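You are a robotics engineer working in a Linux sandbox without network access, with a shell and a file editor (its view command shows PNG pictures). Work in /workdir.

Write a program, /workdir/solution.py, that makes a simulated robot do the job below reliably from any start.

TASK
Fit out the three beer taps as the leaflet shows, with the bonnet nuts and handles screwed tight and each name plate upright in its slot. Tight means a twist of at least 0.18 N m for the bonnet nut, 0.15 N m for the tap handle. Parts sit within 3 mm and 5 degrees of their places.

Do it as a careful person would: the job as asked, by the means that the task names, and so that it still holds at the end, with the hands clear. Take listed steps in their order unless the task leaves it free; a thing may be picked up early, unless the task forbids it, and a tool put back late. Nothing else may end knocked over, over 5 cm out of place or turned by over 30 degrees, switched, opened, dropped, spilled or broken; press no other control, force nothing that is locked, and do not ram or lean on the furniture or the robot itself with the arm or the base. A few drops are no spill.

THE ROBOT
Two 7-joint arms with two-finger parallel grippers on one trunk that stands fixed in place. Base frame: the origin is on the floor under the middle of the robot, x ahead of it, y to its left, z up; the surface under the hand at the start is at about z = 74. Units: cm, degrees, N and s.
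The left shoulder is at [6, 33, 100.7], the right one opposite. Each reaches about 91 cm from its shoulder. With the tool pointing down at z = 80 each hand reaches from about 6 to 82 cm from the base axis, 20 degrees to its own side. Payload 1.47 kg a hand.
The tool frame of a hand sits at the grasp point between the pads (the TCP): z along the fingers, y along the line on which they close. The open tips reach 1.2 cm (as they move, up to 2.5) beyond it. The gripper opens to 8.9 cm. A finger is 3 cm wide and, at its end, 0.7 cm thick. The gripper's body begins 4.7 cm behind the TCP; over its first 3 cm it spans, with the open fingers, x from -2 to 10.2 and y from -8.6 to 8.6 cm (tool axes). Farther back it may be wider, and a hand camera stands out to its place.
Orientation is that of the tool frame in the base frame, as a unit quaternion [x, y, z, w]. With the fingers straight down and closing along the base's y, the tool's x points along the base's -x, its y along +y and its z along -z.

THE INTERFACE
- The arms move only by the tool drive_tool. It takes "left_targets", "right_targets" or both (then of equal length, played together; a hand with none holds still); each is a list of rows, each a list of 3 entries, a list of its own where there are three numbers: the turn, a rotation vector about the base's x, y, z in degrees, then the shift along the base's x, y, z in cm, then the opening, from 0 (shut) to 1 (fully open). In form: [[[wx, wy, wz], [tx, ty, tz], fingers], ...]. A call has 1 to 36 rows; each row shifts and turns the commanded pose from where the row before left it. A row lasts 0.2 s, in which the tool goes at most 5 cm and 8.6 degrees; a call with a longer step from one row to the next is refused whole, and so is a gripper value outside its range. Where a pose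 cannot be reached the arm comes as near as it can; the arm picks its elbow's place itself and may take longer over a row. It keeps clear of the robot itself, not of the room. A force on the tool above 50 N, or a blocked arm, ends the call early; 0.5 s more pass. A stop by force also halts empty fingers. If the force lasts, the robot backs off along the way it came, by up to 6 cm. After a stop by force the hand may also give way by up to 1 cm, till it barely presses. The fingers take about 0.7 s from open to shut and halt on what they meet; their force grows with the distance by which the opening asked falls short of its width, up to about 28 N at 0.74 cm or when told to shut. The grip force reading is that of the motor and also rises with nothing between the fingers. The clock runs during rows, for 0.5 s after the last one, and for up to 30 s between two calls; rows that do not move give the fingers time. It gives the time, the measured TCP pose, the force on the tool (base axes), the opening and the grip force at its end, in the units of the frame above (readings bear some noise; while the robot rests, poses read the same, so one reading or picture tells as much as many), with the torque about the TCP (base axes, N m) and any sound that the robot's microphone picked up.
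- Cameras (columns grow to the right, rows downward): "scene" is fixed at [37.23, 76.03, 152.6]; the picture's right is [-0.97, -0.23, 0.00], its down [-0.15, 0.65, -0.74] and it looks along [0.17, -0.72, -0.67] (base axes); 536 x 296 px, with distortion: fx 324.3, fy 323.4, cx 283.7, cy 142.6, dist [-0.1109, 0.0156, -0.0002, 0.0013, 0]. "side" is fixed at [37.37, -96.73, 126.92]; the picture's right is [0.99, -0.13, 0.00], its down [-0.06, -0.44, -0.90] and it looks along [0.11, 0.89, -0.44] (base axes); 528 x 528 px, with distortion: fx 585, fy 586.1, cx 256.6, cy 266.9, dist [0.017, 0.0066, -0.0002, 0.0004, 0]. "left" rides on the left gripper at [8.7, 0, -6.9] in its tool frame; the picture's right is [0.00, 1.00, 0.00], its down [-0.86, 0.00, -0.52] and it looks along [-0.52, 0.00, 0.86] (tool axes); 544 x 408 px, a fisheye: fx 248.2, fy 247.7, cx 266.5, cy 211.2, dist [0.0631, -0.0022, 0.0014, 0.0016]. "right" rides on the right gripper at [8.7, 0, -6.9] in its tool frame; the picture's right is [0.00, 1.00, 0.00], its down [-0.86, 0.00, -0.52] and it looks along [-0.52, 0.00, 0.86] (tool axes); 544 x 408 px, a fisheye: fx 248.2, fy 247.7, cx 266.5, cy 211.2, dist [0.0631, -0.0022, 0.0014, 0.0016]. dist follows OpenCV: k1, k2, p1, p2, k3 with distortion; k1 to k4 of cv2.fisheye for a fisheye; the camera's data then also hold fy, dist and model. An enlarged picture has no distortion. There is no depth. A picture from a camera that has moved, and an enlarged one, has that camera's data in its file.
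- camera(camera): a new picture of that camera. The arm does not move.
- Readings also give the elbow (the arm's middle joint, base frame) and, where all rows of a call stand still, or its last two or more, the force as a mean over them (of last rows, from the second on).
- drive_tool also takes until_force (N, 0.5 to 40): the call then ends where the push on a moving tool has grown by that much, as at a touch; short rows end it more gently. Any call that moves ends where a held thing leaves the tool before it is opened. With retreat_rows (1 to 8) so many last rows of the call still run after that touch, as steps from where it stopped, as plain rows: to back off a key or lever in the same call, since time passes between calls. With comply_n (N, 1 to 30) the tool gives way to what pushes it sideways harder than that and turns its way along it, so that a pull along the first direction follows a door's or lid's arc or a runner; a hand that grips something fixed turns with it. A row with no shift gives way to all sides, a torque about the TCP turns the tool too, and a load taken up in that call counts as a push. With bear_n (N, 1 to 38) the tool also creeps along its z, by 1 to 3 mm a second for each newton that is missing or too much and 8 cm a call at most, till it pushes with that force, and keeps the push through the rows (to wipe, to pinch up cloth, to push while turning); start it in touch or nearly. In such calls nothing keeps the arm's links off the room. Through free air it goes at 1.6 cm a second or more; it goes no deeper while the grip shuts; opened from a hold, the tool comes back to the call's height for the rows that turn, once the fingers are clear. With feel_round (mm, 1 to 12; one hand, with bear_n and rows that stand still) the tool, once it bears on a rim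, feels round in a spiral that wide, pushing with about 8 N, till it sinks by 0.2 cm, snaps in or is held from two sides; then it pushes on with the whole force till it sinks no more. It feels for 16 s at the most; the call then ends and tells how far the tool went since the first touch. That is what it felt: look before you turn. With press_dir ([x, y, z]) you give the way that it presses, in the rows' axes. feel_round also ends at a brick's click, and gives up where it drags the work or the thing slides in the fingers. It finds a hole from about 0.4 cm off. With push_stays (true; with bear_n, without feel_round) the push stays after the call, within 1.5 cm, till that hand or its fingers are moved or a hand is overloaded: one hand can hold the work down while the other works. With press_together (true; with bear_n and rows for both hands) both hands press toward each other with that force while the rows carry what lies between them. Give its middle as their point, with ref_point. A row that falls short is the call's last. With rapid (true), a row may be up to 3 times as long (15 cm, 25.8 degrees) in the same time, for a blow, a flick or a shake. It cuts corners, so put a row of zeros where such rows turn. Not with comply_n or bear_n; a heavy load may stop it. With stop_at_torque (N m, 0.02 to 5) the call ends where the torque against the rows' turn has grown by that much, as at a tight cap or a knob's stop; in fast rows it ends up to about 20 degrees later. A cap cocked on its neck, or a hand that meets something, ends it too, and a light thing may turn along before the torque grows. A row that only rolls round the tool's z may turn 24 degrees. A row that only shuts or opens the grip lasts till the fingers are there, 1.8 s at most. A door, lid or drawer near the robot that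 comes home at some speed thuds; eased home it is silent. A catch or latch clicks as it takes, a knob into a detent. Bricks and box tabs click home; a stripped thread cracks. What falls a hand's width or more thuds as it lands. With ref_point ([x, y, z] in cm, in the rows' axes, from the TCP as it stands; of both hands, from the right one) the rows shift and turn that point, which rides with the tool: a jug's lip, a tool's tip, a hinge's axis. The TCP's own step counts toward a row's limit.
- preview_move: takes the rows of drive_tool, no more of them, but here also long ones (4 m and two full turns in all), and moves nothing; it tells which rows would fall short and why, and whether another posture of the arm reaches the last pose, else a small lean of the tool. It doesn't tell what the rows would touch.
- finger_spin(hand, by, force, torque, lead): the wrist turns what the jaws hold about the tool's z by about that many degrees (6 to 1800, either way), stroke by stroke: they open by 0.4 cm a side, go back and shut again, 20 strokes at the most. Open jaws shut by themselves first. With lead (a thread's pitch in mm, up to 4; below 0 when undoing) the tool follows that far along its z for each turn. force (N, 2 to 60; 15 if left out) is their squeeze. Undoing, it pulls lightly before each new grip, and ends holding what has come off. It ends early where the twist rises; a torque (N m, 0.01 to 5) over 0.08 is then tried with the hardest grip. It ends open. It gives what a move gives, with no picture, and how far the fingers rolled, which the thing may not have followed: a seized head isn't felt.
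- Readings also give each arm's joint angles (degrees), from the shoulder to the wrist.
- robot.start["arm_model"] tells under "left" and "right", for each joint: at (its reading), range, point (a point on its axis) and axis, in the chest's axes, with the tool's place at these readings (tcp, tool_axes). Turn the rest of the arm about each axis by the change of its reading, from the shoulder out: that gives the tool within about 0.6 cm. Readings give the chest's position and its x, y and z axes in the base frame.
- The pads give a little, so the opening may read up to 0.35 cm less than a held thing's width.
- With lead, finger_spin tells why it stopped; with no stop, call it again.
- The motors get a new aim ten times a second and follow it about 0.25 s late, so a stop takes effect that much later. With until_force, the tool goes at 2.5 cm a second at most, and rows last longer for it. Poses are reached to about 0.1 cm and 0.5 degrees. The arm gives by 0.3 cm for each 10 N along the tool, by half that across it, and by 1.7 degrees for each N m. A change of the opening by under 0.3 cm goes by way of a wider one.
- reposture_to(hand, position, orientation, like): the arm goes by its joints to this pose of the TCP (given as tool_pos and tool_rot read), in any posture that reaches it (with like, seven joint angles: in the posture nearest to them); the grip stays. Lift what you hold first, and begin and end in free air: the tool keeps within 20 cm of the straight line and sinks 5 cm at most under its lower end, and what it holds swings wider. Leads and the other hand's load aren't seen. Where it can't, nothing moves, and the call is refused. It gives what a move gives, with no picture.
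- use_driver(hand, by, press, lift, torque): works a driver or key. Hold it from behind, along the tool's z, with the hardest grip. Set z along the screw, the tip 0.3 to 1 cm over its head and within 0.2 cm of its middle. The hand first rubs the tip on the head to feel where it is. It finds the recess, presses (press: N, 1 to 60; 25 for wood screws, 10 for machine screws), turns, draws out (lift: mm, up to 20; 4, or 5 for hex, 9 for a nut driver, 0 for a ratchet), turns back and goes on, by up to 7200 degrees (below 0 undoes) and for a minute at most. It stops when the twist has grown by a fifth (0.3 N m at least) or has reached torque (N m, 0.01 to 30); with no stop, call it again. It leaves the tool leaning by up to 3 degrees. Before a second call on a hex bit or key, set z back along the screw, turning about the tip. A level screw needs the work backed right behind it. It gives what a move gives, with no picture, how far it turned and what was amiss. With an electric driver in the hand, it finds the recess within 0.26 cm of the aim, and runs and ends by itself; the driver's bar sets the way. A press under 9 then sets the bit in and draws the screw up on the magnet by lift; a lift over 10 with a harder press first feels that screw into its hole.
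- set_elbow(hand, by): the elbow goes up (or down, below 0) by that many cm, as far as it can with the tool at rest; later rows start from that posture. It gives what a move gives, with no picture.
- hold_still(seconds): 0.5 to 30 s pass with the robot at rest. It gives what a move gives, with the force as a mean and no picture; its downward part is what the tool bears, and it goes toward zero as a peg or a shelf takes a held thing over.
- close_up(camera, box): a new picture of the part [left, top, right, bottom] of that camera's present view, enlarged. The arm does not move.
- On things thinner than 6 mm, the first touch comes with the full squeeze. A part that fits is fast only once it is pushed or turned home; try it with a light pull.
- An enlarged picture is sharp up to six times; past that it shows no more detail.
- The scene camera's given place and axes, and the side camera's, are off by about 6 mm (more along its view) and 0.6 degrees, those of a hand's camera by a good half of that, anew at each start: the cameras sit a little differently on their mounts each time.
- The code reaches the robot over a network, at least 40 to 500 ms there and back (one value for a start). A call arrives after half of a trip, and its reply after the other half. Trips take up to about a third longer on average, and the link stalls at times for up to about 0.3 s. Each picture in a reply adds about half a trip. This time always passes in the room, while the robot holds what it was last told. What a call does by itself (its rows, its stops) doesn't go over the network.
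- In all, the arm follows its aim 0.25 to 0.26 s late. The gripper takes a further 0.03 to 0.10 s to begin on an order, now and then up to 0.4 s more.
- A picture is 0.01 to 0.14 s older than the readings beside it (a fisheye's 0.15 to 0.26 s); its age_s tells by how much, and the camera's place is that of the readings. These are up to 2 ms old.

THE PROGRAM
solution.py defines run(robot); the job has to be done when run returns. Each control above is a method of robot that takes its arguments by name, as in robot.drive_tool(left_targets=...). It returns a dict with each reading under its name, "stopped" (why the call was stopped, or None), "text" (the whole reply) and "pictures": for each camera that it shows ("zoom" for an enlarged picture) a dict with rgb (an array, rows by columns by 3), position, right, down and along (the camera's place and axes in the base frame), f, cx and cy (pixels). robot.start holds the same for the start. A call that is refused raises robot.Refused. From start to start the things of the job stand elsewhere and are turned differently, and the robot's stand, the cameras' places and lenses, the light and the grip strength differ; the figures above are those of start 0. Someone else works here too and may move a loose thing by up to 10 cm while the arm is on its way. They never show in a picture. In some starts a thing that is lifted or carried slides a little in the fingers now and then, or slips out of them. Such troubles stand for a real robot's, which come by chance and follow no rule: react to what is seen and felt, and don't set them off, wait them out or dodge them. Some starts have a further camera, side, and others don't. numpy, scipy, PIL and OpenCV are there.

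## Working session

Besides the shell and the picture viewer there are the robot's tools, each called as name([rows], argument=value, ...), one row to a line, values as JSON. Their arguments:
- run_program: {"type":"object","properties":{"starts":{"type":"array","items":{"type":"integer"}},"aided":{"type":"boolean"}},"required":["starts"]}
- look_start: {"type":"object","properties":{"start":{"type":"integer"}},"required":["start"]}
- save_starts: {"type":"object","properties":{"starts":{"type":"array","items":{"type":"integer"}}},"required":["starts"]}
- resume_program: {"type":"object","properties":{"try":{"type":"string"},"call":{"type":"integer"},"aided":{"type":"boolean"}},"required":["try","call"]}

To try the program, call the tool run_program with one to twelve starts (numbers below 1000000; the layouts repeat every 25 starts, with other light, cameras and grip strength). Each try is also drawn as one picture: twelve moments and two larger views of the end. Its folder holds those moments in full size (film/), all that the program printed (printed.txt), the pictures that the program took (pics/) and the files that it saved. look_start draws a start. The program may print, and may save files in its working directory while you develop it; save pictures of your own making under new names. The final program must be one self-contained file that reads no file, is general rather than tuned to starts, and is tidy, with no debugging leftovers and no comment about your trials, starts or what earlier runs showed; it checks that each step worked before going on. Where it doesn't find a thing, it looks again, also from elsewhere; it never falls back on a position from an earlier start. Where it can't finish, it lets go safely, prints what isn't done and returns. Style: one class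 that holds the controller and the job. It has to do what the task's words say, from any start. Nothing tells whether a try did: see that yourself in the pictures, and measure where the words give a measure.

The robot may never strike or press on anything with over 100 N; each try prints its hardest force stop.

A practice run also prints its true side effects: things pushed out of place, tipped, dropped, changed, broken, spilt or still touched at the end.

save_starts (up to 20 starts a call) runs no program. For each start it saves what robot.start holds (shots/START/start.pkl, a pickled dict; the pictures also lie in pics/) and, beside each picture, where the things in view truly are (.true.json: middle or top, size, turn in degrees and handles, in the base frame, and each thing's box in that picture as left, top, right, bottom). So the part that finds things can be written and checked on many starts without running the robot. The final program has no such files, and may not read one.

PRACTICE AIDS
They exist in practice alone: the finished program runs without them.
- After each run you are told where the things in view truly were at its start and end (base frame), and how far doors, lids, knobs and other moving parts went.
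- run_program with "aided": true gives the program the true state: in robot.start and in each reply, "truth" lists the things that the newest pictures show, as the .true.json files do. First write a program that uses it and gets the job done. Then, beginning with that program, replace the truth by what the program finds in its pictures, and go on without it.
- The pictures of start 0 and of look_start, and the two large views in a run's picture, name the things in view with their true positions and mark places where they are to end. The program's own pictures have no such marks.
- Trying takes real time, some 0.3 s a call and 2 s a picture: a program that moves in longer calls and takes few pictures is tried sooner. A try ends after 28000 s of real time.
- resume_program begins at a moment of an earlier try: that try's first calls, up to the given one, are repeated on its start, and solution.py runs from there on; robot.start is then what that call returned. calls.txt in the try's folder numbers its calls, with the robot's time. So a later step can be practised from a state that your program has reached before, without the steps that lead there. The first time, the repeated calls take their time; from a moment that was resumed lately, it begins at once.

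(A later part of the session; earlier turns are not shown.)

```bash
cd /workdir; sed -n 520,900p job.py
```

```text
        return shapes

    def find_block(self, views):
        patches = self.framed("walnut", 10, 2.4, 16.5, 0.4, 1.5) + [
            ("table", 0, (-22, -13, -17, 17), 0.3), ("table", 0, (4, 7, -15, 15), 0.3)]
        patches += [("steel", 6.5, (-11, -3.5, y - 1, y + 1), 0.3) for y in TAPS.values()]
        score, pose = self.spot(views, patches, np.arange(-20, 21, 2), WORKSPACE)[0]
        return pose if score > 1.0 else None

    def find_furniture(self, views):
        """The leaflet and the two pale boards, as obstacles."""
        patches = [("paper", 0, (0.3, 3, -21, 21), 1), ("paper", 0, (-3, -0.3, -21, 21), -0.5),
                   ("paper", 0, (-2, 1.5, 22, 25), -0.25), ("paper", 0, (-2, 1.5, -25, -22), -0.25)]
        score, pose = self.spot(views, patches, np.arange(-30, 51, 2.5), ((45, -45), (110, 85)))[0]
        self.fixtures["leaflet"] = []
        if score > 0.3:
            lean = self.turn(Y * 28.5)
            self.fixtures["leaflet"] = self.placed(pose, [self.box(lean @ [0.4, 0, 15], [0.6, 21.8, 15.3], lean),
                                                          self.box([12, 0, 0.2], [12.5, 23.2, 0.2])])
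        self.occlude(views, self.fixtures["leaflet"])
        boards = []
        for side, half in ((1, PEG_BOARD), (-1, RACK)):
            middle = self.carry(self.block, [0, side * 36, 0])[:2]
            patches = self.framed("pale", 0.9, half[0], half[1], 0.2, 1.2)
            score, pose = self.spot(views, patches, [self.turn_of(self.block)[2]], (middle - 18, middle + 18))[0]
            if score > 0.15:
                boards.append(self.placed(pose, [self.box(Z * half[2], half)])[0])
                if side > 0:
                    self.fixtures["pegs"] = self.placed(pose, [self.rod(PEG * i * [1, 1, 0], PEG * [i, i, 1], 0.9) for i in (-1, 0, 1)])
        self.fixtures["boards"] = boards

    def part_shapes(self, kind):
        """A part in its own frame, whose origin is the middle of its foot."""
        if kind in BOXES:
            return [self.box(Z * BOXES[kind][2], BOXES[kind])]
        if kind == "handle":
            return [self.rod(Z * 0, Z * 4.5, 1.05), self.rod(Z * 4.5, Z * 9.5, 1.4)]
        radius, height = np.max(PROFILES[kind], axis=0)
        return [self.rod(Z * 0, Z * height, radius)]

    def part_cloud(self, kind, pose):
        return np.vstack([self.skin(shape, 0.6) for shape in self.placed(pose, self.part_shapes(kind))])

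    def patterns(self, part):
        """For each way in which a part may rest: its patches, the turns to try and its pose in the pattern."""
        if part.kind == "rail":
            return [(self.framed("oak", 1.6, 2.4, 17.1, 0.5, 1.0), np.arange(-90, 90, 3), np.eye(4))]
        if part.kind == "plate":
            upright = [(part.colour, rise, (-0.25, 0.25, -2.8, 2.8), 0.4) for rise in (1.2, 2, 4.7)]
            upright += [(part.colour, rise, (-0.25, 0.25, side - 0.5, side + 0.5), -0.2) for rise in (2, 4.7) for side in (-4, 4)]
            return [(upright, np.arange(-15, 16, 5), self.pose(Z * -0.3)),
                    (self.framed(part.colour, 0.5, 2.6, 2.6, 0.7, 1.0), np.arange(0, 90, 6),
                     self.pose([-3, 0, 0.25], self.turn(Y * 90)))]
        if part.kind == "handle":
            standing = [(part.colour, rise, (-0.6, 0.6, -0.6, 0.6), 0.25) for rise in (3, 5.5, 8.5)]
            lying = [(part.colour, 1.3, (3, 9, -0.6, 0.6), 0.7), ("brass", 1.0, (0.2, 1.6, -0.5, 0.5), 0.3)]
            return [(standing + [("brass", 0.9, (-0.5, 0.5, -0.5, 0.5), 0.25)], [0], np.eye(4)),
                    (lying, np.arange(0, 360, 6), self.pose(Z * 0.95, self.turn(Y * 86.5)))]
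        radius, height = np.max(PROFILES[part.kind], axis=0)
        return [(self.framed(part.colour, 0.7 * height, 0.7 * radius, 0.7 * radius, 0.5 * radius + 0.3, 0.6), [0], np.eye(4))]

    def candidates(self, views, part, area, count=1):
        """Likely poses of a part on the table, each with its score, the best first."""
        cell = 0.3 if part.kind in RINGS else 0.5
        taken = part.not_at + self.obstacles(without=[part], skip=("boards", "pegs", "rack" if part.kind == "plate" else ""))
        found = [(score, pose @ rest) for patches, yaws, rest in self.patterns(part)
                 for score, pose in self.spot(views, patches, yaws, area, count, cell, taken)]
        return sorted(found, key=lambda pair: -pair[0])[:count]

    def find_parts(self, views, area):
        """Look for each part whose place is not known."""
        self.occlude(views, [shape for part in self.parts if part.pose is not None
                             for shape in self.placed(part.pose, self.part_shapes(part.kind))], blank=True)
        for part in self.parts:
            if part.pose is None:
                alike = [other for other in self.parts if (other.kind, other.colour) == (part.kind, part.colour) and other.pose is None]
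                for other, (score, pose) in zip(alike, self.candidates(views, part, area, len(alike))):
                    other.score = score
                    if score > 0.3:
                        other.pose = pose
                        if part.kind == "plate" and pose[2, 2] > 0.9:
                            self.fixtures.setdefault("rack", []).extend(self.placed(pose, [self.box(Z * 0.7, [0.8, 3.6, 0.7])]))
                        self.occlude(views, self.placed(pose, self.part_shapes(part.kind)), blank=True)

    # ------------------------------------------------------------------ measuring by edges

    @staticmethod
    def strokes(starts, ends, spacing):
        """Points and tangents along straight edges, as rows of six."""
        rows = [np.zeros((0, 6))]
        for start, end in zip(starts, ends):
            count = int(np.ceil(np.linalg.norm(end - start) / spacing))
            steps = (np.arange(count)[:, None] + 0.5) / count
            rows.append(np.c_[start + steps * (end - start), np.tile(end - start, (count, 1))])
        return np.vstack(rows)

    def prism_edges(self, corners, height, eye, spacing):
        """The edges of an upright prism, its corners listed anticlockwise, that face the eye."""
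        low = np.c_[corners, np.zeros(len(corners))]
        high, onward = low + Z * height, np.roll(low, -1, axis=0) - low
        facing = np.sum(np.cross(onward, Z) * (eye - low), axis=1) > 0
        top, bottom, upright = facing | (eye[2] > height), facing | (eye[2] < 0), facing != np.roll(facing, 1)
        return self.strokes([*high[top], *low[bottom], *low[upright]],
                            [*(high + onward)[top], *(low + onward)[bottom], *high[upright]], spacing)

    def lathe_edges(self, profile, eye, spacing):
        """The outline and the sharp rims of a turned shape; its profile lists radius and height from below."""
        profile = np.array(profile, float)
        runs = self.unit(np.diff(profile, axis=0))
        distance, bearing = np.hypot(eye[0], eye[1]), np.arctan2(eye[1], eye[0])
        limits = (runs[:, 1] * profile[:-1, 0] + runs[:, 0] * (eye[2] - profile[:-1, 1])) / max(distance, 1e-6)
        rows = []
        for i in range(1, len(runs)):
            angles = np.linspace(-np.pi, np.pi, int(np.ceil(2 * np.pi * profile[i, 0] / spacing)), endpoint=False)
            below, above = (runs[k, 1] * np.cos(angles) > limits[k] for k in (i - 1, i))
            angles = angles[(below != above) | (above & (runs[i - 1] @ runs[i] < 0.8))] + bearing
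            out = np.c_[np.cos(angles), np.sin(angles), 0 * angles]
            rows.append(np.c_[out * profile[i, 0] + Z * profile[i, 1], np.cross(Z, out)])
        for i in np.flatnonzero((runs[:, 1] > 0) & (np.abs(limits) < runs[:, 1])):
            for angle in bearing + np.array([1, -1]) * np.arccos(limits[i] / runs[i, 1]):
                ends = profile[i:i + 2] @ [[np.cos(angle), np.sin(angle), 0], Z]
                rows.append(self.strokes(ends[:1], ends[1:], spacing))
        return np.vstack(rows)

    @staticmethod
    def rectangle(half_x, half_y):
        return np.array([[1, -1], [1, 1], [-1, 1], [-1, -1]]) * [half_x, half_y]

    def block_edges(self, eye):
        rows = [self.prism_edges(self.rectangle(*BLOCK[:2]), 2 * BLOCK[2], eye, 0.7)]
        pins = [(DOWEL * [1, side, 1], [(0.39, -1.2), (0.39, -0.2), (0.22, 0), (0, 0)]) for side in (1, -1)]
        pins += [(LEVER + Y * y, [(0.49, -3.5), (0.49, -0.1), (0.39, 0), (0, 0)]) for y in TAPS.values()]
        for top, profile in pins:
            rows.append(self.lathe_edges(profile, eye - top, 0.2) + np.r_[top, 0, 0, 0])
        rows = np.vstack(rows)
        return rows[rows[:, 2] > 0.5]

    def visible_edges(self, view, pose, edges):
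        """The edge points of a thing that a view shows: in its own frame, in the picture, and their normals there."""
        rows = edges(self.carry(np.linalg.inv(pose), view.eye))
        points = self.carry(pose, rows[:, :3])
        pixels = self.project(view, points)
        tangents = self.unit(self.project(view, points + 0.01 * self.unit(rows[:, 3:]) @ pose[:3, :3].T) - pixels)
        shown = self.seen(view, points, pixels) & ((pixels > 4) & (pixels < np.array(view.depth.shape[::-1]) - 5)).all(1)
        return rows[shown, :3], pixels[shown], tangents[shown, ::-1] * [-1, 1]

    @staticmethod
    def contrasts(view):
        """A view's brightness and colour on scales on which an edge of either counts alike."""
        red, green, blue = cv2.split(np.log(view.rgb.astype(np.float32) + 15))
        return cv2.merge([green, 1.5 * (red - green), 1.5 * (blue - green)])

    def match(self, view, pose, edges, reach):
        """For each edge point, the picture's edge within reach (cm) across it, and a weight."""
        points, pixels, normals = self.visible_edges(view, pose, edges)
        scale = view.focal[0] / np.linalg.norm(self.carry(pose, points) - view.eye, axis=1)
        if len(points) == 0:
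            return SimpleNamespace(points=points, pixels=pixels, normals=normals, weights=scale, scale=scale)
        reach = max(2.0, reach * np.median(scale))
        steps = np.arange(-reach - 4, reach + 4.1, 0.5)
        across = pixels[:, None] + steps[:, None] * normals[:, None]
        image = self.contrasts(view)
        profile = sum(self.sample(image, across + aside * normals[:, None, ::-1] * [-1, 1]) for aside in (-1.5, 0, 1.5)) / 3
        slope = np.linalg.norm(gaussian_filter1d(profile, 2.0, axis=1, order=1), axis=2) * 2
        peaks = (slope >= np.roll(slope, 1, axis=1)) & (slope > np.roll(slope, -1, axis=1)) & (np.abs(steps) <= reach)
        rating = peaks * np.sqrt(slope) * np.exp(-0.5 * (steps / reach) ** 2)
        at, every = np.clip(rating.argmax(1), 1, len(steps) - 2), np.arange(len(points))
        before, peak, after = (slope[every, at + k] for k in (-1, 0, 1))
        offsets = steps[at] + 0.25 * (before - after) / np.minimum(before - 2 * peak + after, -1e-6)
        weights = peaks[every, at] * np.clip(peak / 0.025 - 0.4, 0, 1)
        return SimpleNamespace(points=points, pixels=pixels + (offsets * peaks[every, at])[:, None] * normals,
                               normals=normals, weights=weights, scale=scale)

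    def fit(self, views, edges, place, spread, reaches, matches=None):
        """Adjust values, of the given spread about zero, till the edges of the thing at place(values) lie on those seen.

        Returns its pose and the share of its edges that the pictures bear out, along or across the thing, whichever is less."""
        values, spread = np.zeros(len(spread)), np.array(spread, float)

        def misses(trial):
            pose = place(trial)
            return np.concatenate([np.sum((self.project(view, self.carry(pose, m.points)) - m.pixels) * m.normals, axis=1)
                                   / m.scale for view, m in zip(views, matches)])

        for stage, reach in enumerate(reaches):
            if stage or matches is None:
                matches = [self.match(view, place(values), edges, reach) for view in views]
            strengths = np.concatenate([m.weights for m in matches])
            miss = misses(values)
            slopes = np.array([misses(values + step) - miss for step in np.diag(spread * 0.01)]).T * 100
            change = np.zeros(len(values))
            for tolerance in reach / np.array([1.5, 3, 5, 5]):
                weights = strengths / (1 + ((miss + slopes @ change) / tolerance) ** 2) / 0.04 ** 2
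                change = -np.linalg.solve((slopes.T * weights) @ slopes + np.eye(len(values)),
                                          (slopes.T * weights) @ miss + values / spread)
            values = values + change * spread
        borne_out = strengths * (np.abs(misses(values)) < 0.045 + 1.3 / np.concatenate([m.scale for m in matches]))
        normals = np.vstack([m.normals for m in matches])
        along = np.abs(normals @ np.linalg.eigh(normals.T @ normals)[1][:, 1]) > 0.7
        return place(values), min(borne_out[group].sum() / max(group.sum(), 10) for group in (along, ~along))

    def search(self, views, edges, poses, step):
        """Of the poses, which lie a step apart, the one at which the edges of a thing lie best on those seen."""
        poses, total = np.array(poses), 0
        for view in views:
            points, _, normals = self.visible_edges(view, poses[len(poses) // 2], edges)
            if len(points) == 0:
                continue
            blur = max(1.0, 0.4 * step * view.focal[0] / np.linalg.norm(poses[0, :3, 3] - view.eye))
            image = cv2.GaussianBlur(self.contrasts(view), (0, 0), blur)
            pixels = self.project(view, points @ poses[:, :3, :3].transpose(0, 2, 1) + poses[:, None, :3, 3])
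            steps = self.sample(image, pixels + blur * normals) - self.sample(image, pixels - blur * normals)
            total = total + np.sqrt(np.minimum(np.linalg.norm(steps, axis=2), 0.3)).sum(1)
        return poses[np.argmax(total)]

    def nudged(self, pose, shift, turn=(0, 0, 0)):
        return self.pose(pose[:3, 3] + shift, self.turn(turn) @ pose[:3, :3])

    def around(self, pose, reach, step, yaws=(0,)):
        """Poses on a level grid round a pose."""
        steps = np.linspace(-reach, reach, 2 * int(reach / step) + 1)
        turned = [self.nudged(pose, 0, Z * yaw) for yaw in yaws]
        return [self.shifted(one, [x, y, 0]) for one in turned for x in steps for y in steps]

    def calibrate(self, views, rough):
        """Find the block's pose together with how each camera sits on its hand."""
        def place(values):
            self.mount_error = dict(zip(HANDS, values[3:].reshape(2, 6)))
            for view in views:
                self.mounted(view)
            return self.nudged(rough, [*values[:2], 0], Z * values[2])

        matches = []
        for view in views:
            near = self.search([view], self.block_edges, self.around(rough, 1.8, 0.2, np.arange(-5, 5.1)), 0.2)
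            near, _ = self.fit([view], self.block_edges, lambda values: self.nudged(near, values[:3], values[3:]),
                               [0.3] * 3 + [0.5] * 3, (0.3, 0.2, 0.12))
            matches.append(self.match(view, near, self.block_edges, 0.1))
        return self.fit(views, self.block_edges, place, [1, 1, 2] + ([0.2] * 3 + [0.25] * 3) * 2,
                        (2.0, 0.2, 0.12, 0.08), matches)

    # ------------------------------------------------------------------ routes

    def obstacles(self, without=(), skip=()):
        shapes = [shape for name, group in self.fixtures.items() if name not in skip for shape in group]
        for part in self.parts:
            if part.pose is not None and not any(part is other for other in [*without, *self.load.values()]):
                shapes += self.placed(part.pose, self.part_shapes(part.kind))
        return shapes

    @staticmethod
    def distances(points, shapes, far=3.0):
        """How far each point is from the nearest shape, up to far; below zero inside one."""
        nearest = np.full(len(points), far)
        if not shapes:
            return nearest
        spans = np.array([np.abs(shape.pose[:3, :3]) @ shape.half + far for shape in shapes])
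        middles = np.array([shape.pose[:3, 3] for shape in shapes])
        low = np.flatnonzero(points[:, 2] < (middles + spans)[:, 2].max())
        if len(low) == 0:
            return nearest
        x, y, z = np.ascontiguousarray(points[low].T)
        bounds = np.array([[x.min(), y.min(), z.min()], [x.max(), y.max(), z.max()]])
        for i in np.flatnonzero(((middles + spans > bounds[0]) & (middles - spans < bounds[1])).all(1)):
            shape, middle, span = shapes[i], middles[i], spans[i]
            near = low[(np.abs(y - middle[1]) < span[1]) & (np.abs(x - middle[0]) < span[0]) & (z < middle[2] + span[2])]
            local = np.abs((points[near] - middle) @ shape.pose[:3, :3])
            if shape.round:
                local[:, 0], local[:, 1] = np.hypot(local[:, 0], local[:, 1]), -far
            local -= shape.half
            gap = np.linalg.norm(np.maximum(local, 0), axis=1) + np.minimum(local.max(1), 0)
            nearest[near] = np.minimum(nearest[near], gap)
        return nearest

    def hand_cloud(self, opening):
        key = round(float(opening), 1)
        if key not in self.hand_clouds:
            shapes = self.hand_shapes(key)
            spacings = [0.6] * 2 + [0.8] * 8 + [1.2] * 6 + [2.5]
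            self.hand_clouds[key] = np.vstack([self.skin(*pair) for pair in zip(shapes, spacings)])
        return self.hand_clouds[key]

    def moving_cloud(self, hand):
        """Points on the hand and on what it holds, in the tool frame."""
        part = self.load[hand]
        if part is None:
            return self.hand_cloud(self.opening[hand])
        return np.vstack([self.hand_cloud(self.reading[hand + "_opening"]), self.part_cloud(part.kind, part.in_hand)])

    def clearances(self, cloud, poses, shapes, far=3.0):
        """The least gap between the cloud and the shapes at each pose."""
        poses = np.array(poses)
        points = cloud @ poses[:, :3, :3].transpose(0, 2, 1) + poses[:, None, :3, 3]
        return self.distances(points.reshape(-1, 3), shapes, far).reshape(len(poses), -1).min(1)

    def within_reach(self, hand, pose, spare=0.6):
        """The pose, drawn level toward the shoulder as far as the arm's length makes that needful."""
        along = pose[:3, 2]
        out = pose[:3, 3] - WRIST_BACK * along - self.arm[hand].points[1]
        out -= WRIST_ASIDE * self.unit(out - (out @ along) * along)
        excess = np.linalg.norm(out[:2]) - np.sqrt(max(0.0, (REACH - spare) ** 2 - out[2] ** 2))
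        return self.shifted(pose, -max(0.0, excess) * self.unit(out * [1, 1, 0]))

    def routes(self, hand, start, goal):
        """Lists of corners between two poses: straight, over the top, and then by way of random points."""
        yield [goal]
        ends = np.array([start[:3, 3], goal[:3, 3]])
        for height in np.arange(ends[:, 2].max(), 116, 3.0):
            yield [self.within_reach(hand, self.shifted(end, Z * (height - end[2, 3]))) for end in (start, goal)] + [goal]
        for attempt in range(40):
            tops = [self.shifted(end, Z * self.random.uniform(0, max(1, 101 - end[2, 3]))) for end in (start, goal)]
            via = ends[0] + self.random.uniform(0.1, 0.9) * (ends[1] - ends[0]) + self.random.uniform([-14, -8, 0], [3, 8, 0])
            via[2] = self.random.uniform(92, 106)
            yield [self.within_reach(hand, pose) for pose in (tops[0], self.pose(via, tops[attempt % 2][:3, :3]), tops[1])] + [goal]

    def plan_route(self, hand, goal, onward=None):
        """The rows of a route to the goal that keeps clear of everything and from whose end the arm can go onward, or None."""
        beyond = [] if onward is None else self.line(goal, onward)
        start, cloud = self.tool(hand), self.moving_cloud(hand)
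        shapes = self.obstacles() + [self.table]
        end_gaps = self.clearances(cloud, [start, goal], shapes)
        for corners in self.routes(hand, start, goal):
            for extra_twist in (0, 1):
                legs = [(a, b, extra_twist * (np.abs(a - b)[:3, :3].max() > 1e-6))
                        for a, b in zip([start] + corners, corners) if np.abs(a - b).max() > 1e-6]
                rows = [pose for a, b, twist in legs for pose in self.line(a, b, twist) + [b]][:-1]
                if not rows:
                    return [goal]
                if self.trace(hand, rows + beyond, self.joints(hand)) is None:
                    continue
                fine = np.array([pose for leg in legs for pose in self.line(*leg, step=1.5)])
                wanted = np.full(len(fine), 1.8)
                for gap, end in zip(end_gaps, (start, goal)):
                    aside = np.linalg.norm(fine[:, :2, 3] - end[:2, 3], axis=1) + 5 * np.abs(fine - end)[:, :3, :3].max((1, 2))
                    wanted = np.minimum(wanted, min(gap - 0.15, 0.5) + 0.25 * aside)
                if all(np.all(self.clearances(cloud, fine[first::5], shapes) >= wanted[first::5]) for first in range(min(5, len(fine)))):
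                    return rows
        return None

    def travel(self, hand, goal, rows=None):
        rows = rows or self.plan_route(hand, goal)
        if rows is None:
            raise self.Setback("no free way for the %s arm" % hand)
        stopped = self.follow(hand, rows + [goal] * 2)
        error = np.linalg.inv(goal) @ self.tool(hand)
        if stopped or np.linalg.norm(error[:3, 3]) > 1.5 or np.linalg.norm(self.turn_of(error)) > 5:
            raise self.Setback("the %s arm did not arrive" % hand)

    def is_parked(self, hand):
        return np.linalg.norm(self.tool(hand)[:3, 3] - PARKING * [1, SIDE[hand], 1]) < 3

    def park(self, hand):
        """Take an arm to its own side, out of the other's way."""
        self.unwind(hand)
        if not self.is_parked(hand):
            poses = [self.pose(PARKING * [1, SIDE[hand], 1], self.downward(yaw)) for yaw in range(0, 360, 30)]
            poses = [pose for pose in poses if self.posture(hand, pose, margin=40) is not None]
            self.travel_to_any(hand, sorted(poses, key=lambda pose: -np.sum(pose[:3, :3] * self.tool(hand)[:3, :3])))

    def travel_to_any(self, hand, poses, down=0.0):
        """Go to the first of the poses to which there is a free way, with so much left to go down, and return it."""
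        poses, again = itertools.tee(itertools.islice(poses, 5))
        for choice in (poses, again):
            for pose in choice:
                rows = self.plan_route(hand, pose, self.shifted(pose, -Z * down))
                if rows:
                    self.travel(hand, pose, rows)
                    return pose
            if choice is poses:
                self.reposture(hand)
        raise self.Setback("no free way for the %s arm" % hand)

    def unwind(self, hand):
        """Long moves let the upper arm drift round its own axis, or the wrist flip over: undo that."""
        angles = self.joints(hand)
        if abs(angles[2]) > 60 or angles[5] < -10:
            self.reposture(hand)

    def reposture(self, hand):
        """High above the table, bring the arm into its plain posture with the elbow up."""
        tool = self.tool(hand)
```

```bash
cd /workdir; sed -n 900,1340p job.py
```

```text
        tool = self.tool(hand)
        for height, most in itertools.product((108, 104, 101), (46, 56)):
            high = self.within_reach(hand, self.pose([min(tool[0, 3], most), tool[1, 3], max(tool[2, 3], height)], tool[:3, :3]))
            rows = self.plan_route(hand, high)
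            if rows:
                self.travel(hand, high, rows)
                break
        else:
            return
        axes = high[:3, :3] if self.load[hand] is not None else self.turn(self.swing(high[:3, 2], -Z)) @ high[:3, :3]
        for yaw in (0, 45, -45, 90, -90):
            goal = self.within_reach(hand, self.pose(high[:3, 3], self.turn(Z * yaw) @ axes))
            like = self.posture(hand, goal, margin=20)
            if like is not None:
                self.call("reposture_to", hand=hand, position=goal[:3, 3].tolist(),
                          orientation=Rotation.from_matrix(goal[:3, :3]).as_quat().tolist(), like=like.tolist())
                return

    def view_from(self, hand, eye, target, yaw=None):
        """Bring the camera to eye, looking at the target; yaw is the turn of the hand to prefer. Returns whether it can."""
        liked = self.tool(hand)[:3, :3] if yaw is None else self.downward(yaw)
        poses = sorted(self.viewpoints(np.array(eye, float), target), key=lambda pose: -np.sum(pose[:3, :3] * liked))
        gaps = self.clearances(self.hand_cloud(self.opening[hand]), poses, self.obstacles() + [self.table])
        poses = (pose for pose, gap in zip(poses, gaps) if gap > 1.5 and self.posture(hand, pose, margin=15) is not None)
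        for pose in itertools.islice(poses, 4):
            self.make_way(hand)
            rows = self.plan_route(hand, pose)
            if rows:
                self.travel(hand, pose, rows)
                return True
        return False

    # ------------------------------------------------------------------ looking

    def wide_view(self, hand):
        return self.develop(self.snapshot(hand))

    def survey(self):
        """Look over the whole table, measure the block and the cameras, and find every part."""
        views = [self.develop(self.picture(hand, self.lens[hand])) for hand in HANDS]
        for hand in HANDS:
            for eye, target, yaw in STATIONS:
                mirror = [1, SIDE[hand], 1]
                if self.view_from(hand, np.multiply(eye, mirror), np.multiply(target, mirror), yaw * SIDE[hand]):
                    views.append(self.wide_view(hand))
        self.block = self.find_block(views)
        if self.block is None:
            raise self.Setback("the tap block is not to be seen")
        self.note_fixtures(views)
        close = self.views_of_block("right") + self.views_of_block("left")
        self.block, share = self.calibrate(close, self.block)
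        if share < 0.4:
            raise self.Setback("the tap block could not be measured")
        for view in views + close:
            self.mounted(view)
            view.depth = self.hand_mask(view) * np.float32(FAR)
        self.note_fixtures(views + close)
        del self.fixtures["unknown"]
        self.find_parts(views + close, self.table_area())

    def note_fixtures(self, views):
        self.fixtures = {"taps": self.placed(self.block, self.tap_shapes())}
        self.occlude(views, self.fixtures["taps"])
        self.find_furniture(views)
        self.fixtures["unknown"] = self.placed(self.block, [self.box([-5, 0, 5.5], [30, 60, 5.5])])

    def table_area(self):
        return self.block[:2, 3] + [-34, -57], self.block[:2, 3] + [28, 57]

    def views_of_block(self, hand):
        """Enlarged pictures of the block from above, from the side and from the front."""
        views = []
        for eye, target, yaw in BLOCK_STATIONS:
            eye, target = self.carry(self.block, np.multiply([eye, target], [1, SIDE[hand], 1]))
            if any(self.view_from(hand, eye + [-back, SIDE[hand] * aside, back / 2], target, yaw * SIDE[hand])
                   for back, aside in ((0, 0), (0, 8), (5, 0), (5, 16), (10, 16))):
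                self.call("hold_still", seconds=0.5)
                views.append(self.develop(self.close_up(hand, target, 15)))
        return views

    def make_way(self, hand):
        """Park the other arm."""
        self.park(HANDS[1 - HANDS.index(hand)])

    def part_edges(self, kind, eye):
        if kind in PROFILES:
            return self.lathe_edges(PROFILES[kind], eye, 0.15)
        if kind == "plate":
            arc = np.radians(np.linspace(0, 90, 5))
            corner = [3, 6] + PLATE_CORNER * (np.c_[np.cos(arc), np.sin(arc)] - 1)
            frame = self.pose(X * -0.25, np.array([Y, Z, X]).T)
            rows = self.prism_edges(np.vstack([[3, 0], corner, corner[::-1] * [-1, 1], [-3, 0]]), 0.5,
                                    self.carry(np.linalg.inv(frame), eye), 0.2)
            return np.c_[self.carry(frame, rows[:, :3]), rows[:, 3:] @ frame[:3, :3].T]
        rows = [self.prism_edges(self.rectangle(2.7, 17.4), 1.6, eye, 0.5)]
        for y in TAPS.values():
            corners = np.c_[self.rectangle(0.325, 3.075) + [0, y], [1.6] * 4]
            rows += [self.strokes(corners[::2], corners[1::2], 0.5), self.strokes(corners[1::2], corners[2::-2], 0.1)]
        for centre in (DOWEL * [1, side, 0] for side in (1, -1)):
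            rows.append(self.lathe_edges([(1, 1.6), (0.45, 1.6), (0.45, 0)], eye - centre, 0.15) + np.r_[centre, 0, 0, 0])
        return np.vstack(rows)

    def edges_of(self, kind, above=-1.0):
        """A function that gives the edges of a part, as far as they lie above a height on it, for an eye."""
        def edges(eye):
            rows = self.part_edges(kind, eye)
            return rows[rows[:, 2] > above]
        return edges

    @staticmethod
    def height(kind):
        return 2 * BOXES[kind][2] if kind in BOXES else PROFILES[kind][:, 1].max()

    def middle(self, part, pose=None):
        return self.carry(part.pose if pose is None else pose, Z * self.height(part.kind) / 2)

    def measure(self, hand, part):
        """Correct the pose of a resting part from an enlarged picture. Returns whether it was there."""
        view = self.close_up(hand, self.middle(part), KINDS[part.kind].view)
        self.occlude([view], self.obstacles(without=[part], skip=("leaflet", "boards")))
        upright, centre = part.pose[2, 2] > 0.9, self.middle(part)
        edges = self.edges_of(part.kind, 1.4 if part.kind == "plate" and upright else -1)
        turns = upright == (part.kind in BOXES) or not upright
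        grounds = self.grounded(centre + self.grid((-2, -2), (3, 3), 0, 2))[..., 2] - self.grounded(part.pose[:3, 3])[2]
        spread = [0.5, 0.5, 0.03, 0.1, 0.1, 3 * turns + 0.01]
        if part.kind == "handle" and not upright:
            spread = [0.5, 0.5, 0.3, 2, 2, 3]
        results = []
        for rise in np.unique(grounds.round(2)) if part.kind in PROFILES else [0]:
            poses = self.around(self.shifted(part.pose, Z * rise), 1.3, 0.15 if turns else 0.08, np.arange(-6, 6.1, 1.5) if turns else [0])
            near = self.search([view], edges, poses, 0.15 if turns else 0.08)
            results.append(self.fit([view], edges, lambda values: self.nudged(near, values[:3], values[3:]), spread, (0.2, 0.12, 0.08)))
        pose, share = max(results, key=lambda result: result[1])
        self.seen_at(view, part, pose, edges, share)
        if share < KINDS[part.kind].sure:
            return False
        part.pose = pose
        return True

    def measure_held(self, hand):
        """Find in an enlarged picture how the held part sits in the fingers. Returns by how much that has changed."""
        part, tool = self.load[hand], self.tool(hand)
        view = self.close_up(hand, self.carry(tool @ part.in_hand, KINDS[part.kind].watch), KINDS[part.kind].view)
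        if part.kind != "rail":
            view.depth[:] = FAR
        edges, known = self.edges_of(part.kind), tool @ part.in_hand
        pads = self.shifted(tool, self.carry(known, Z * KINDS[part.kind].hold) - tool[:3, 3])

        def slid(pose, shift, turn):
            return pads @ self.pose(shift, self.turn(turn)) @ np.linalg.inv(pads) @ pose

        def refined(near):
            spread = [0.3, 0.1, 0.2, 3 if part.kind == "handle" else 0.5, 3, 0.5]
            return self.fit([view], edges, lambda values: slid(near, values[:3], values[3:]), spread, (0.2, 0.12, 0.08))

        pose, share = refined(known)
        shifts = self.grid((-1.6, -1.6), (1.61, 1.61), 0, 0.13).reshape(-1, 3)[:, [0, 2, 1]] @ tool[:3, :3].T
        leans = (0, 4, -4, 8, -8, 13, -13) if part.kind == "handle" else (0,)
        for turn in sorted(itertools.product(leans, (0, 5, -5, 10, -10, 16, -16, 23, -23), (0,)), key=np.linalg.norm):
            if share < 0.8:
                turned = slid(known, 0 * Z, turn)
                near = self.search([view], edges, [self.shifted(turned, shift) for shift in shifts], 0.13)
                pose, share = max((pose, share), refined(near), key=lambda result: result[1])
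        self.seen_at(view, part, pose, edges, share)
        if share < KINDS[part.kind].sure:
            raise self.Setback("the %s is not seen in the fingers" % part.kind)
        slide = np.linalg.inv(known) @ pose
        change = max(np.linalg.norm(slide[:3, 3]), np.linalg.norm(self.turn_of(slide)) / 14)
        if change > 0.25 or part.kind not in RINGS:
            part.in_hand = np.linalg.inv(tool) @ pose
        return change

    def seen_at(self, view, part, pose, edges, share):
        pass

    def face(self, part):
        """Bring a camera to a place with a clear view of a resting part. Returns its hand, or None."""
        centre, shapes = self.middle(part), self.obstacles(without=[part])
        cloud = self.part_cloud(part.kind, part.pose)
        cloud = cloud[::len(cloud) // 25 + 1]
        options = []
        for reach, slope, bearing in itertools.product((17, 26), (40, 55, 70, 82), range(0, 360, 30)):
            eye = centre + (reach + KINDS[part.kind].view - 3) * self.turn(Z * bearing) @ self.turn(Y * -slope)[:, 0]
            rays = cloud + np.arange(1, 22, 0.4)[:, None, None] * self.unit(eye - cloud)
            clear = np.mean(self.distances(rays.reshape(-1, 3), shapes).reshape(rays.shape[:2]).min(0) > 0.35)
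            for hand in HANDS:
                stretch = np.linalg.norm(eye - self.arm[hand].points[1])
                options.append((3 * clear - reach / 30 - abs(slope - 65) / 100 - max(0, stretch - 55) / 20
                                - self.is_parked(hand) / 5, hand, eye))
        for _, hand, eye in sorted(options, key=lambda option: -option[0])[:80]:
            if self.view_from(hand, eye, centre):
                self.call("hold_still", seconds=0.5)
                return hand
        return None

    def inspect(self, part):
        """Measure a resting part from close by. Returns False where it is seen not to be there."""
        hand = self.face(part)
        return hand is None or self.measure(hand, part)

    def locate(self, part):
        """Make sure of where a part is."""
        for _ in range(4):
            if part.pose is not None:
                if part.inspected or self.inspect(part):
                    part.inspected = True
                    return
                self.lose(part, self.middle(part))
                part.not_at.append(self.rod(part.near - 2 * Z, part.near + 2 * Z, 0.2))
            self.look_for(part)
        raise self.Setback("a %s is not to be found" % part.kind)

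    def look_for(self, part):
        """Find a part that is not where it was: first round that place, then all over the table."""
        near = part.near
        for wide in ([False] if near is not None else []) + [True, True]:
            views = []
            if wide:
                area = self.table_area()
                offset = self.random.uniform(-4, 4, 3) * [1, 1, 0]
                stations = [(hand, self.carry(self.block, np.multiply([eye, target], [1, SIDE[hand], 1]) + offset))
                            for hand in HANDS for eye, target in SEARCH_STATIONS]
            else:
                area = np.maximum(near[:2] - 24, self.table_area()[0]), np.minimum(near[:2] + 24, self.table_area()[1])
                hand = HANDS[int(near[1] < 0)]
                ground = np.array([*near[:2], TABLE])
                stations = [(hand, (ground + offset, ground + np.multiply(offset, [0.3, 0.3, 0])))
                            for offset in ([-12, 9, 32], [-12, -9, 32], [4, -9, 36], [4, 9, 36])]
            for hand, (eye, target) in stations:
                if self.view_from(hand, eye, target):
                    views.append(self.wide_view(hand))
            if views:
                self.occlude(views, self.fixtures["taps"] + self.fixtures["leaflet"])
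                self.find_parts(views, area)
            if part.pose is not None:
                return
        raise self.Setback("a %s is not to be found" % part.kind)

    # ------------------------------------------------------------------ choosing a grasp

    def grasp_pose(self, anchor, axes, width, floor):
        """The tool's pose with its pads round the anchor, as deep as they may go without passing the floor."""
        pad = (self.grid((-1.5, -3.8), (1.51, 0.01), 0, 0.1).reshape(-1, 3)[:, [0, 2, 1]] + Z * self.tip(width)) @ axes.T
        height = max(floor - pad[:, 2].min(), anchor[2] - (self.tip(width) - 2.2) * axes[2, 2])
        chord = pad[np.abs(pad[:, 2] + height - anchor[2]) < 0.25].mean(0)
        return self.pose([*(anchor - chord)[:2], height], axes)

    @staticmethod
    def holds_on(part, anywhere):
        """The points by which a part may be held, each with a cost; anywhere adds those that only do for carrying."""
        hold = Z * KINDS[part.kind].hold
        offsets = [0 * Z]
        if part.kind == "rail":
            offsets += [Y * by for by in (3, -3, 6, -6)]
        elif part.kind == "handle" and anywhere:
            offsets += [Z * by for by in ((1.2, 2.0) if part.pose[2, 2] > 0.9 else (-1.5, -3, -4.5, -6.5))]
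        return [(np.linalg.norm(offset) / 2, hold + offset) for offset in offsets]

    def grasps(self, part, holds):
        """Ways to take a part as it rests, as pairs of a cost and a tool pose."""
        kind, pose, upright = KINDS[part.kind], part.pose, part.pose[2, 2] > 0.9
        floor = pose[2, 3] + kind.floor if upright else self.grounded(self.carry(pose, Z * kind.hold))[2] + 0.12
        if upright and part.kind in PROFILES:
            yaws = np.arange(0, 360, 15)
        else:
            across = {"rail": pose[:3, 0], "plate": pose[:3, 1]}.get(part.kind, np.cross(Z, pose[:3, 2]))
            yaws = np.degrees(np.arctan2(across[1], across[0])) + np.array([90, -90])
        asides = (0, 0.5, -0.5, 0.9, -0.9) if upright and part.kind in PROFILES else (0,)
        found = []
        for (cost, hold), pitch in itertools.product(holds, (0, 15, -15, 30, -30, 45, -45, 55, 65)):
            level = self.grasp_pose(self.carry(pose, hold) * Z, self.downward(0, pitch), kind.width, floor)
            for yaw, aside in itertools.product(yaws, asides):
                grasp = self.pose(self.carry(pose, hold) * [1, 1, 0], self.turn(Z * yaw)) @ self.shifted(level, X * aside)
                found.append((cost + abs(pitch) / 12 + (pitch < 0) + 2.5 * abs(aside), grasp))
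        return found

    def backed(self, pose, by):
        return self.shifted(pose, -by * pose[:3, 2])

    def gaps(self, cloud, poses, moves, shapes):
        """For each pose, the least gap of the cloud to the shapes over the moves, a function of the pose each."""
        reach = np.linalg.norm(cloud, axis=1).max() + 14
        shapes = [shape for shape in shapes
                  if np.linalg.norm(shape.pose[:3, 3] - poses[0][:3, 3]) < reach + np.linalg.norm(shape.half)]
        gaps = np.array([np.min(cloud @ pose[2, :3]) + pose[2, 3] - TABLE for pose in poses])
        gaps = np.where(gaps > 0.02, 3.0, -1.0)
        for move in moves:
            still_free = np.flatnonzero(gaps > 0)
            for batch in np.array_split(still_free, len(still_free) // 60 + 1) if len(still_free) else []:
                gaps[batch] = np.minimum(gaps[batch], self.clearances(cloud, [move(poses[i]) for i in batch], shapes))
        return gaps

    def free_grasps(self, part, shapes, holds):
        """The grasps that keep clear of the shapes, with a higher cost where they only just do."""
        costs, poses = zip(*self.grasps(part, holds))
        width = KINDS[part.kind].width
        approach = [lambda pose, by=by: self.backed(pose, by) for by in (0, 1.5, 3.5, HOVER)]
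        gaps = self.gaps(self.hand_cloud(width + SLACK), poses, approach, shapes)
        gaps = np.minimum(gaps, self.gaps(self.hand_cloud(width), poses, approach[:1], shapes))
        own = self.gaps(self.hand_cloud(width + SLACK), poses, approach[:1], self.placed(part.pose, self.part_shapes(part.kind)))
        return [(cost + 4 * max(0, 1 - gap / 1.2) ** 2, pose) for cost, pose, gap, clear in zip(costs, poses, gaps, own)
                if gap > 0.12 and clear > 0.1]

    def lift_path(self, part, grasp, shapes):
        """The shift by which a grasped part comes free, straight up if that can be, or None."""
        cloud = np.vstack([self.hand_cloud(KINDS[part.kind].width), self.part_cloud(part.kind, np.linalg.inv(grasp) @ part.pose)])
        shapes = [shape for shape in shapes if shape.half[2] > 0.75]
        for shift in [Z * 4.0] + ([] if part.kind == "plate" else [-5.0 * grasp[:3, 2], -8.0 * grasp[:3, 2]]):
            gaps = self.clearances(cloud, [self.shifted(grasp, shift * share) for share in (0, 0.25, 0.5, 0.75, 1)], shapes)
            if gaps[1:].min() >= min(gaps[0], 0.1) - 0.02 and gaps[-1] > 0.3:
                return shift
        return None

    def placings(self, hand, part, in_hand, target):
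        """Tool poses at which the held part sits on the target and the hand has room, the best first."""
        poses = [pose @ np.linalg.inv(in_hand) for pose in target.poses]
        width, shapes = KINDS[part.kind].width, self.obstacles(without=[part])
        rises = [lambda pose, by=by: self.shifted(pose, Z * by * target.rise) for by in (0, 0.5, 1)]
        gaps = np.minimum(self.gaps(self.hand_cloud(width), poses, rises, shapes),
                          self.gaps(self.hand_cloud(width + SLACK), poses, rises, shapes))
        now = self.tool(hand)[:3, :3]
        for i in np.argsort([6 * max(0, 0.8 - gap) - np.sum(pose[:3, :3] * now) for pose, gap in zip(poses, gaps)]):
            if gaps[i] > 0.06 and all(self.posture(hand, rise(poses[i])) is not None for rise in rises[::2]):
                yield poses[i]

    @staticmethod
    def has_failed(part, hand, pose):
        return any(hand == plan.hand and np.sum(pose[:3, :3] * plan.pose[:3, :3]) > 2.85 for plan in part.failed)

    def transfers(self, part, target, shapes=None):
        """Plans by which a part can be taken to the target, the best first."""
        shapes = self.obstacles(without=[part]) if shapes is None else shapes
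        options, verdicts = [], {}
        for cost, grasp in self.free_grasps(part, shapes, self.holds_on(part, anywhere=not target.seat)):
            for hand in HANDS:
                if not self.has_failed(part, hand, grasp):
                    away = max(0, -SIDE[hand] * (grasp[1, 3] + target.poses[0][1, 3])) / 40
                    options.append((cost + away - 0.2 * np.sum(grasp[:3, :3] * self.tool(hand)[:3, :3]), hand, grasp))
        for _, hand, grasp in sorted(options, key=lambda option: option[0]):
            in_hand = np.linalg.inv(grasp) @ part.pose
            key = hand, tuple(in_hand[:3, 2 * (part.kind in PROFILES):].round(1).ravel())
            if verdicts.get(key) is False or any(self.posture(hand, self.backed(grasp, by)) is None for by in (0, HOVER)):
                continue
            if key not in verdicts:
                verdicts[key] = next(self.placings(hand, part, in_hand, target), None) is not None
            lift = self.lift_path(part, grasp, shapes) if verdicts[key] else None
            if lift is not None and self.posture(hand, self.shifted(grasp, lift)) is not None:
                yield Plan(hand, grasp, lift)

    def seat(self, kind, tap):
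        """Where a part is put on: the poses that it may have there, and from how high it is lowered."""
        pose = self.block @ self.pose(KINDS[kind].seat + Y * TAPS.get(tap, 0))
        yaws = {"rail": (0, 180), "plate": (0,)}.get(kind, range(0, 360, 15))
        entry = {"rail": DOWEL[2], "plate": 11.6}.get(kind, LEVER[2])
        return SimpleNamespace(poses=[pose @ self.pose(axes=self.turn(Z * yaw)) for yaw in yaws], seat=True,
                               rise=entry + 1.5 - KINDS[kind].seat[2])

    def room(self, part, poses):
        """How open the table is round a part at each pose, up to 1 where a hand can take it from any side."""
        cloud = self.part_cloud(part.kind, np.eye(4))[::9]
        shapes = self.obstacles(without=[part]) + self.placed(self.block, [self.box([TABLE_EDGE - 10, 0, 0], [10, 80, 1])])
        raised = [self.shifted(pose, Z * 7) for pose in poses]
        return np.minimum(self.clearances(cloud, poses, shapes) / 3, self.clearances(cloud, raised, shapes, 6.0) / 6)

    def open_place(self, part, away_from=None):
        """A target where both hands reach: a vacant slot of the rack for a plate, or else the open table."""
        if part.kind == "plate" and not self.is_low(part):
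            others = self.obstacles(without=[part], skip=tuple(self.fixtures))
            vacant = [slot for slot in self.slots if self.distances(self.middle(part, slot)[None], others)[0] > 1]
            return SimpleNamespace(poses=vacant[:1], seat=True, rise=3.0)
        centre = self.middle(part)
        foot = np.array([*centre[:2], self.part_cloud(part.kind, part.pose)[:, 2].min()])
        places = self.carry(self.block, self.grid((-26, -36), (-7, 37), 0, 3).reshape(-1, 3))
        places = places[np.linalg.norm(places - foot, axis=1) > 4]
        turned = [self.pose(axes=self.turn(Z * yaw)) @ self.shifted(part.pose, -foot) for yaw in range(0, 360, 30)]
        shapes = turned[:1] if part.kind in PROFILES and part.pose[2, 2] > 0.9 else turned
        room = np.array([self.room(part, [self.shifted(pose, place) for place in places]) for pose in shapes])
        costs = np.linalg.norm(places[:, :2] - [44, 0], axis=1) / 30 + np.linalg.norm(places - foot, axis=1) / 40 - 8 * room
        if not self.is_low(part):
            costs += np.maximum(0, 26 - np.linalg.norm(places - self.block[:3, 3], axis=1)) / 4
        if away_from is not None:
            costs += (25 - self.distances(places, self.placed(away_from.pose, self.part_shapes(away_from.kind)), 25.0)) / 4
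        best = np.argsort(costs + np.zeros((len(turned), 1)), axis=None, kind="stable")[:36]
        return SimpleNamespace(poses=[self.shifted(turned[i // len(places)], places[i % len(places)]) for i in best],
                               seat=False, rise=3.0)

    # ------------------------------------------------------------------ taking and putting

    def holds(self, hand):
        part = self.load[hand]
        return part is not None and abs(self.reading[hand + "_opening"] - part.width + 0.05) < 0.4

    def fetch(self, part, target):
        """Take a part in a way that lets it be put on the target. Returns the hand, or None where there is no such way."""
        plan = self.seize(part, lambda: self.transfers(part, target))
        if plan is None:
            return None
        if part.kind == "plate" and not self.is_low(part):
            self.slots.append(part.pose)
        lifted = self.shifted(self.tool(plan.hand), plan.onward)
        if self.creep(plan.hand, lifted, force=12, step=1.0) or not self.holds(plan.hand):
            raise self.Setback("the %s did not come up" % part.kind)
        part.failed, part.not_at = [], []
        return plan.hand

    def seize(self, part, plans):
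        """Shut the fingers on a part by the best of the plans, which are made anew if it has moved. Returns that plan, or None."""
        for _ in range(4):
            if part.pose is None:
                self.locate(part)
            plan = self.hover(plans(), KINDS[part.kind].width + SLACK)
            if plan is None:
                return None
            grasp = self.adjusted(plan.hand, part, plan.pose)
            if grasp is not None:
                part.failed.append(plan)
                self.take(plan.hand, part, grasp)
                return plan
        raise self.Setback("the %s could not be reached" % part.kind)

    def hover(self, plans, opening):
        """Follow the first of the plans to which there is a way, and stop short of the part."""
        for plan in itertools.islice(plans, 12):
            self.make_way(plan.hand)
            self.unwind(plan.hand)
            self.opening[plan.hand] = opening
            rows = self.plan_route(plan.hand, self.backed(plan.pose, HOVER), onward=plan.pose)
            if rows:
                self.travel(plan.hand, self.backed(plan.pose, HOVER), rows)
                return plan
        return None

    def adjusted(self, hand, part, pose):
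        """The hovering hand's goal after a last look at the part, or None where it has to be planned anew."""
        known, inspected, part.inspected = part.pose, part.inspected, False
        if not (self.measure(hand, part) or inspected):
            self.locate(part)
            return None
        old, new = (self.carry(one, Z * KINDS[part.kind].hold) for one in (known, part.pose))
        pose = self.pose(new, self.turn(Z * self.turn_of(part.pose @ np.linalg.inv(known))[2])) @ self.pose(-old) @ pose
        gap = self.gaps(self.hand_cloud(self.opening[hand]), [pose], [lambda pose: pose], self.obstacles(without=[part]))[0]
```

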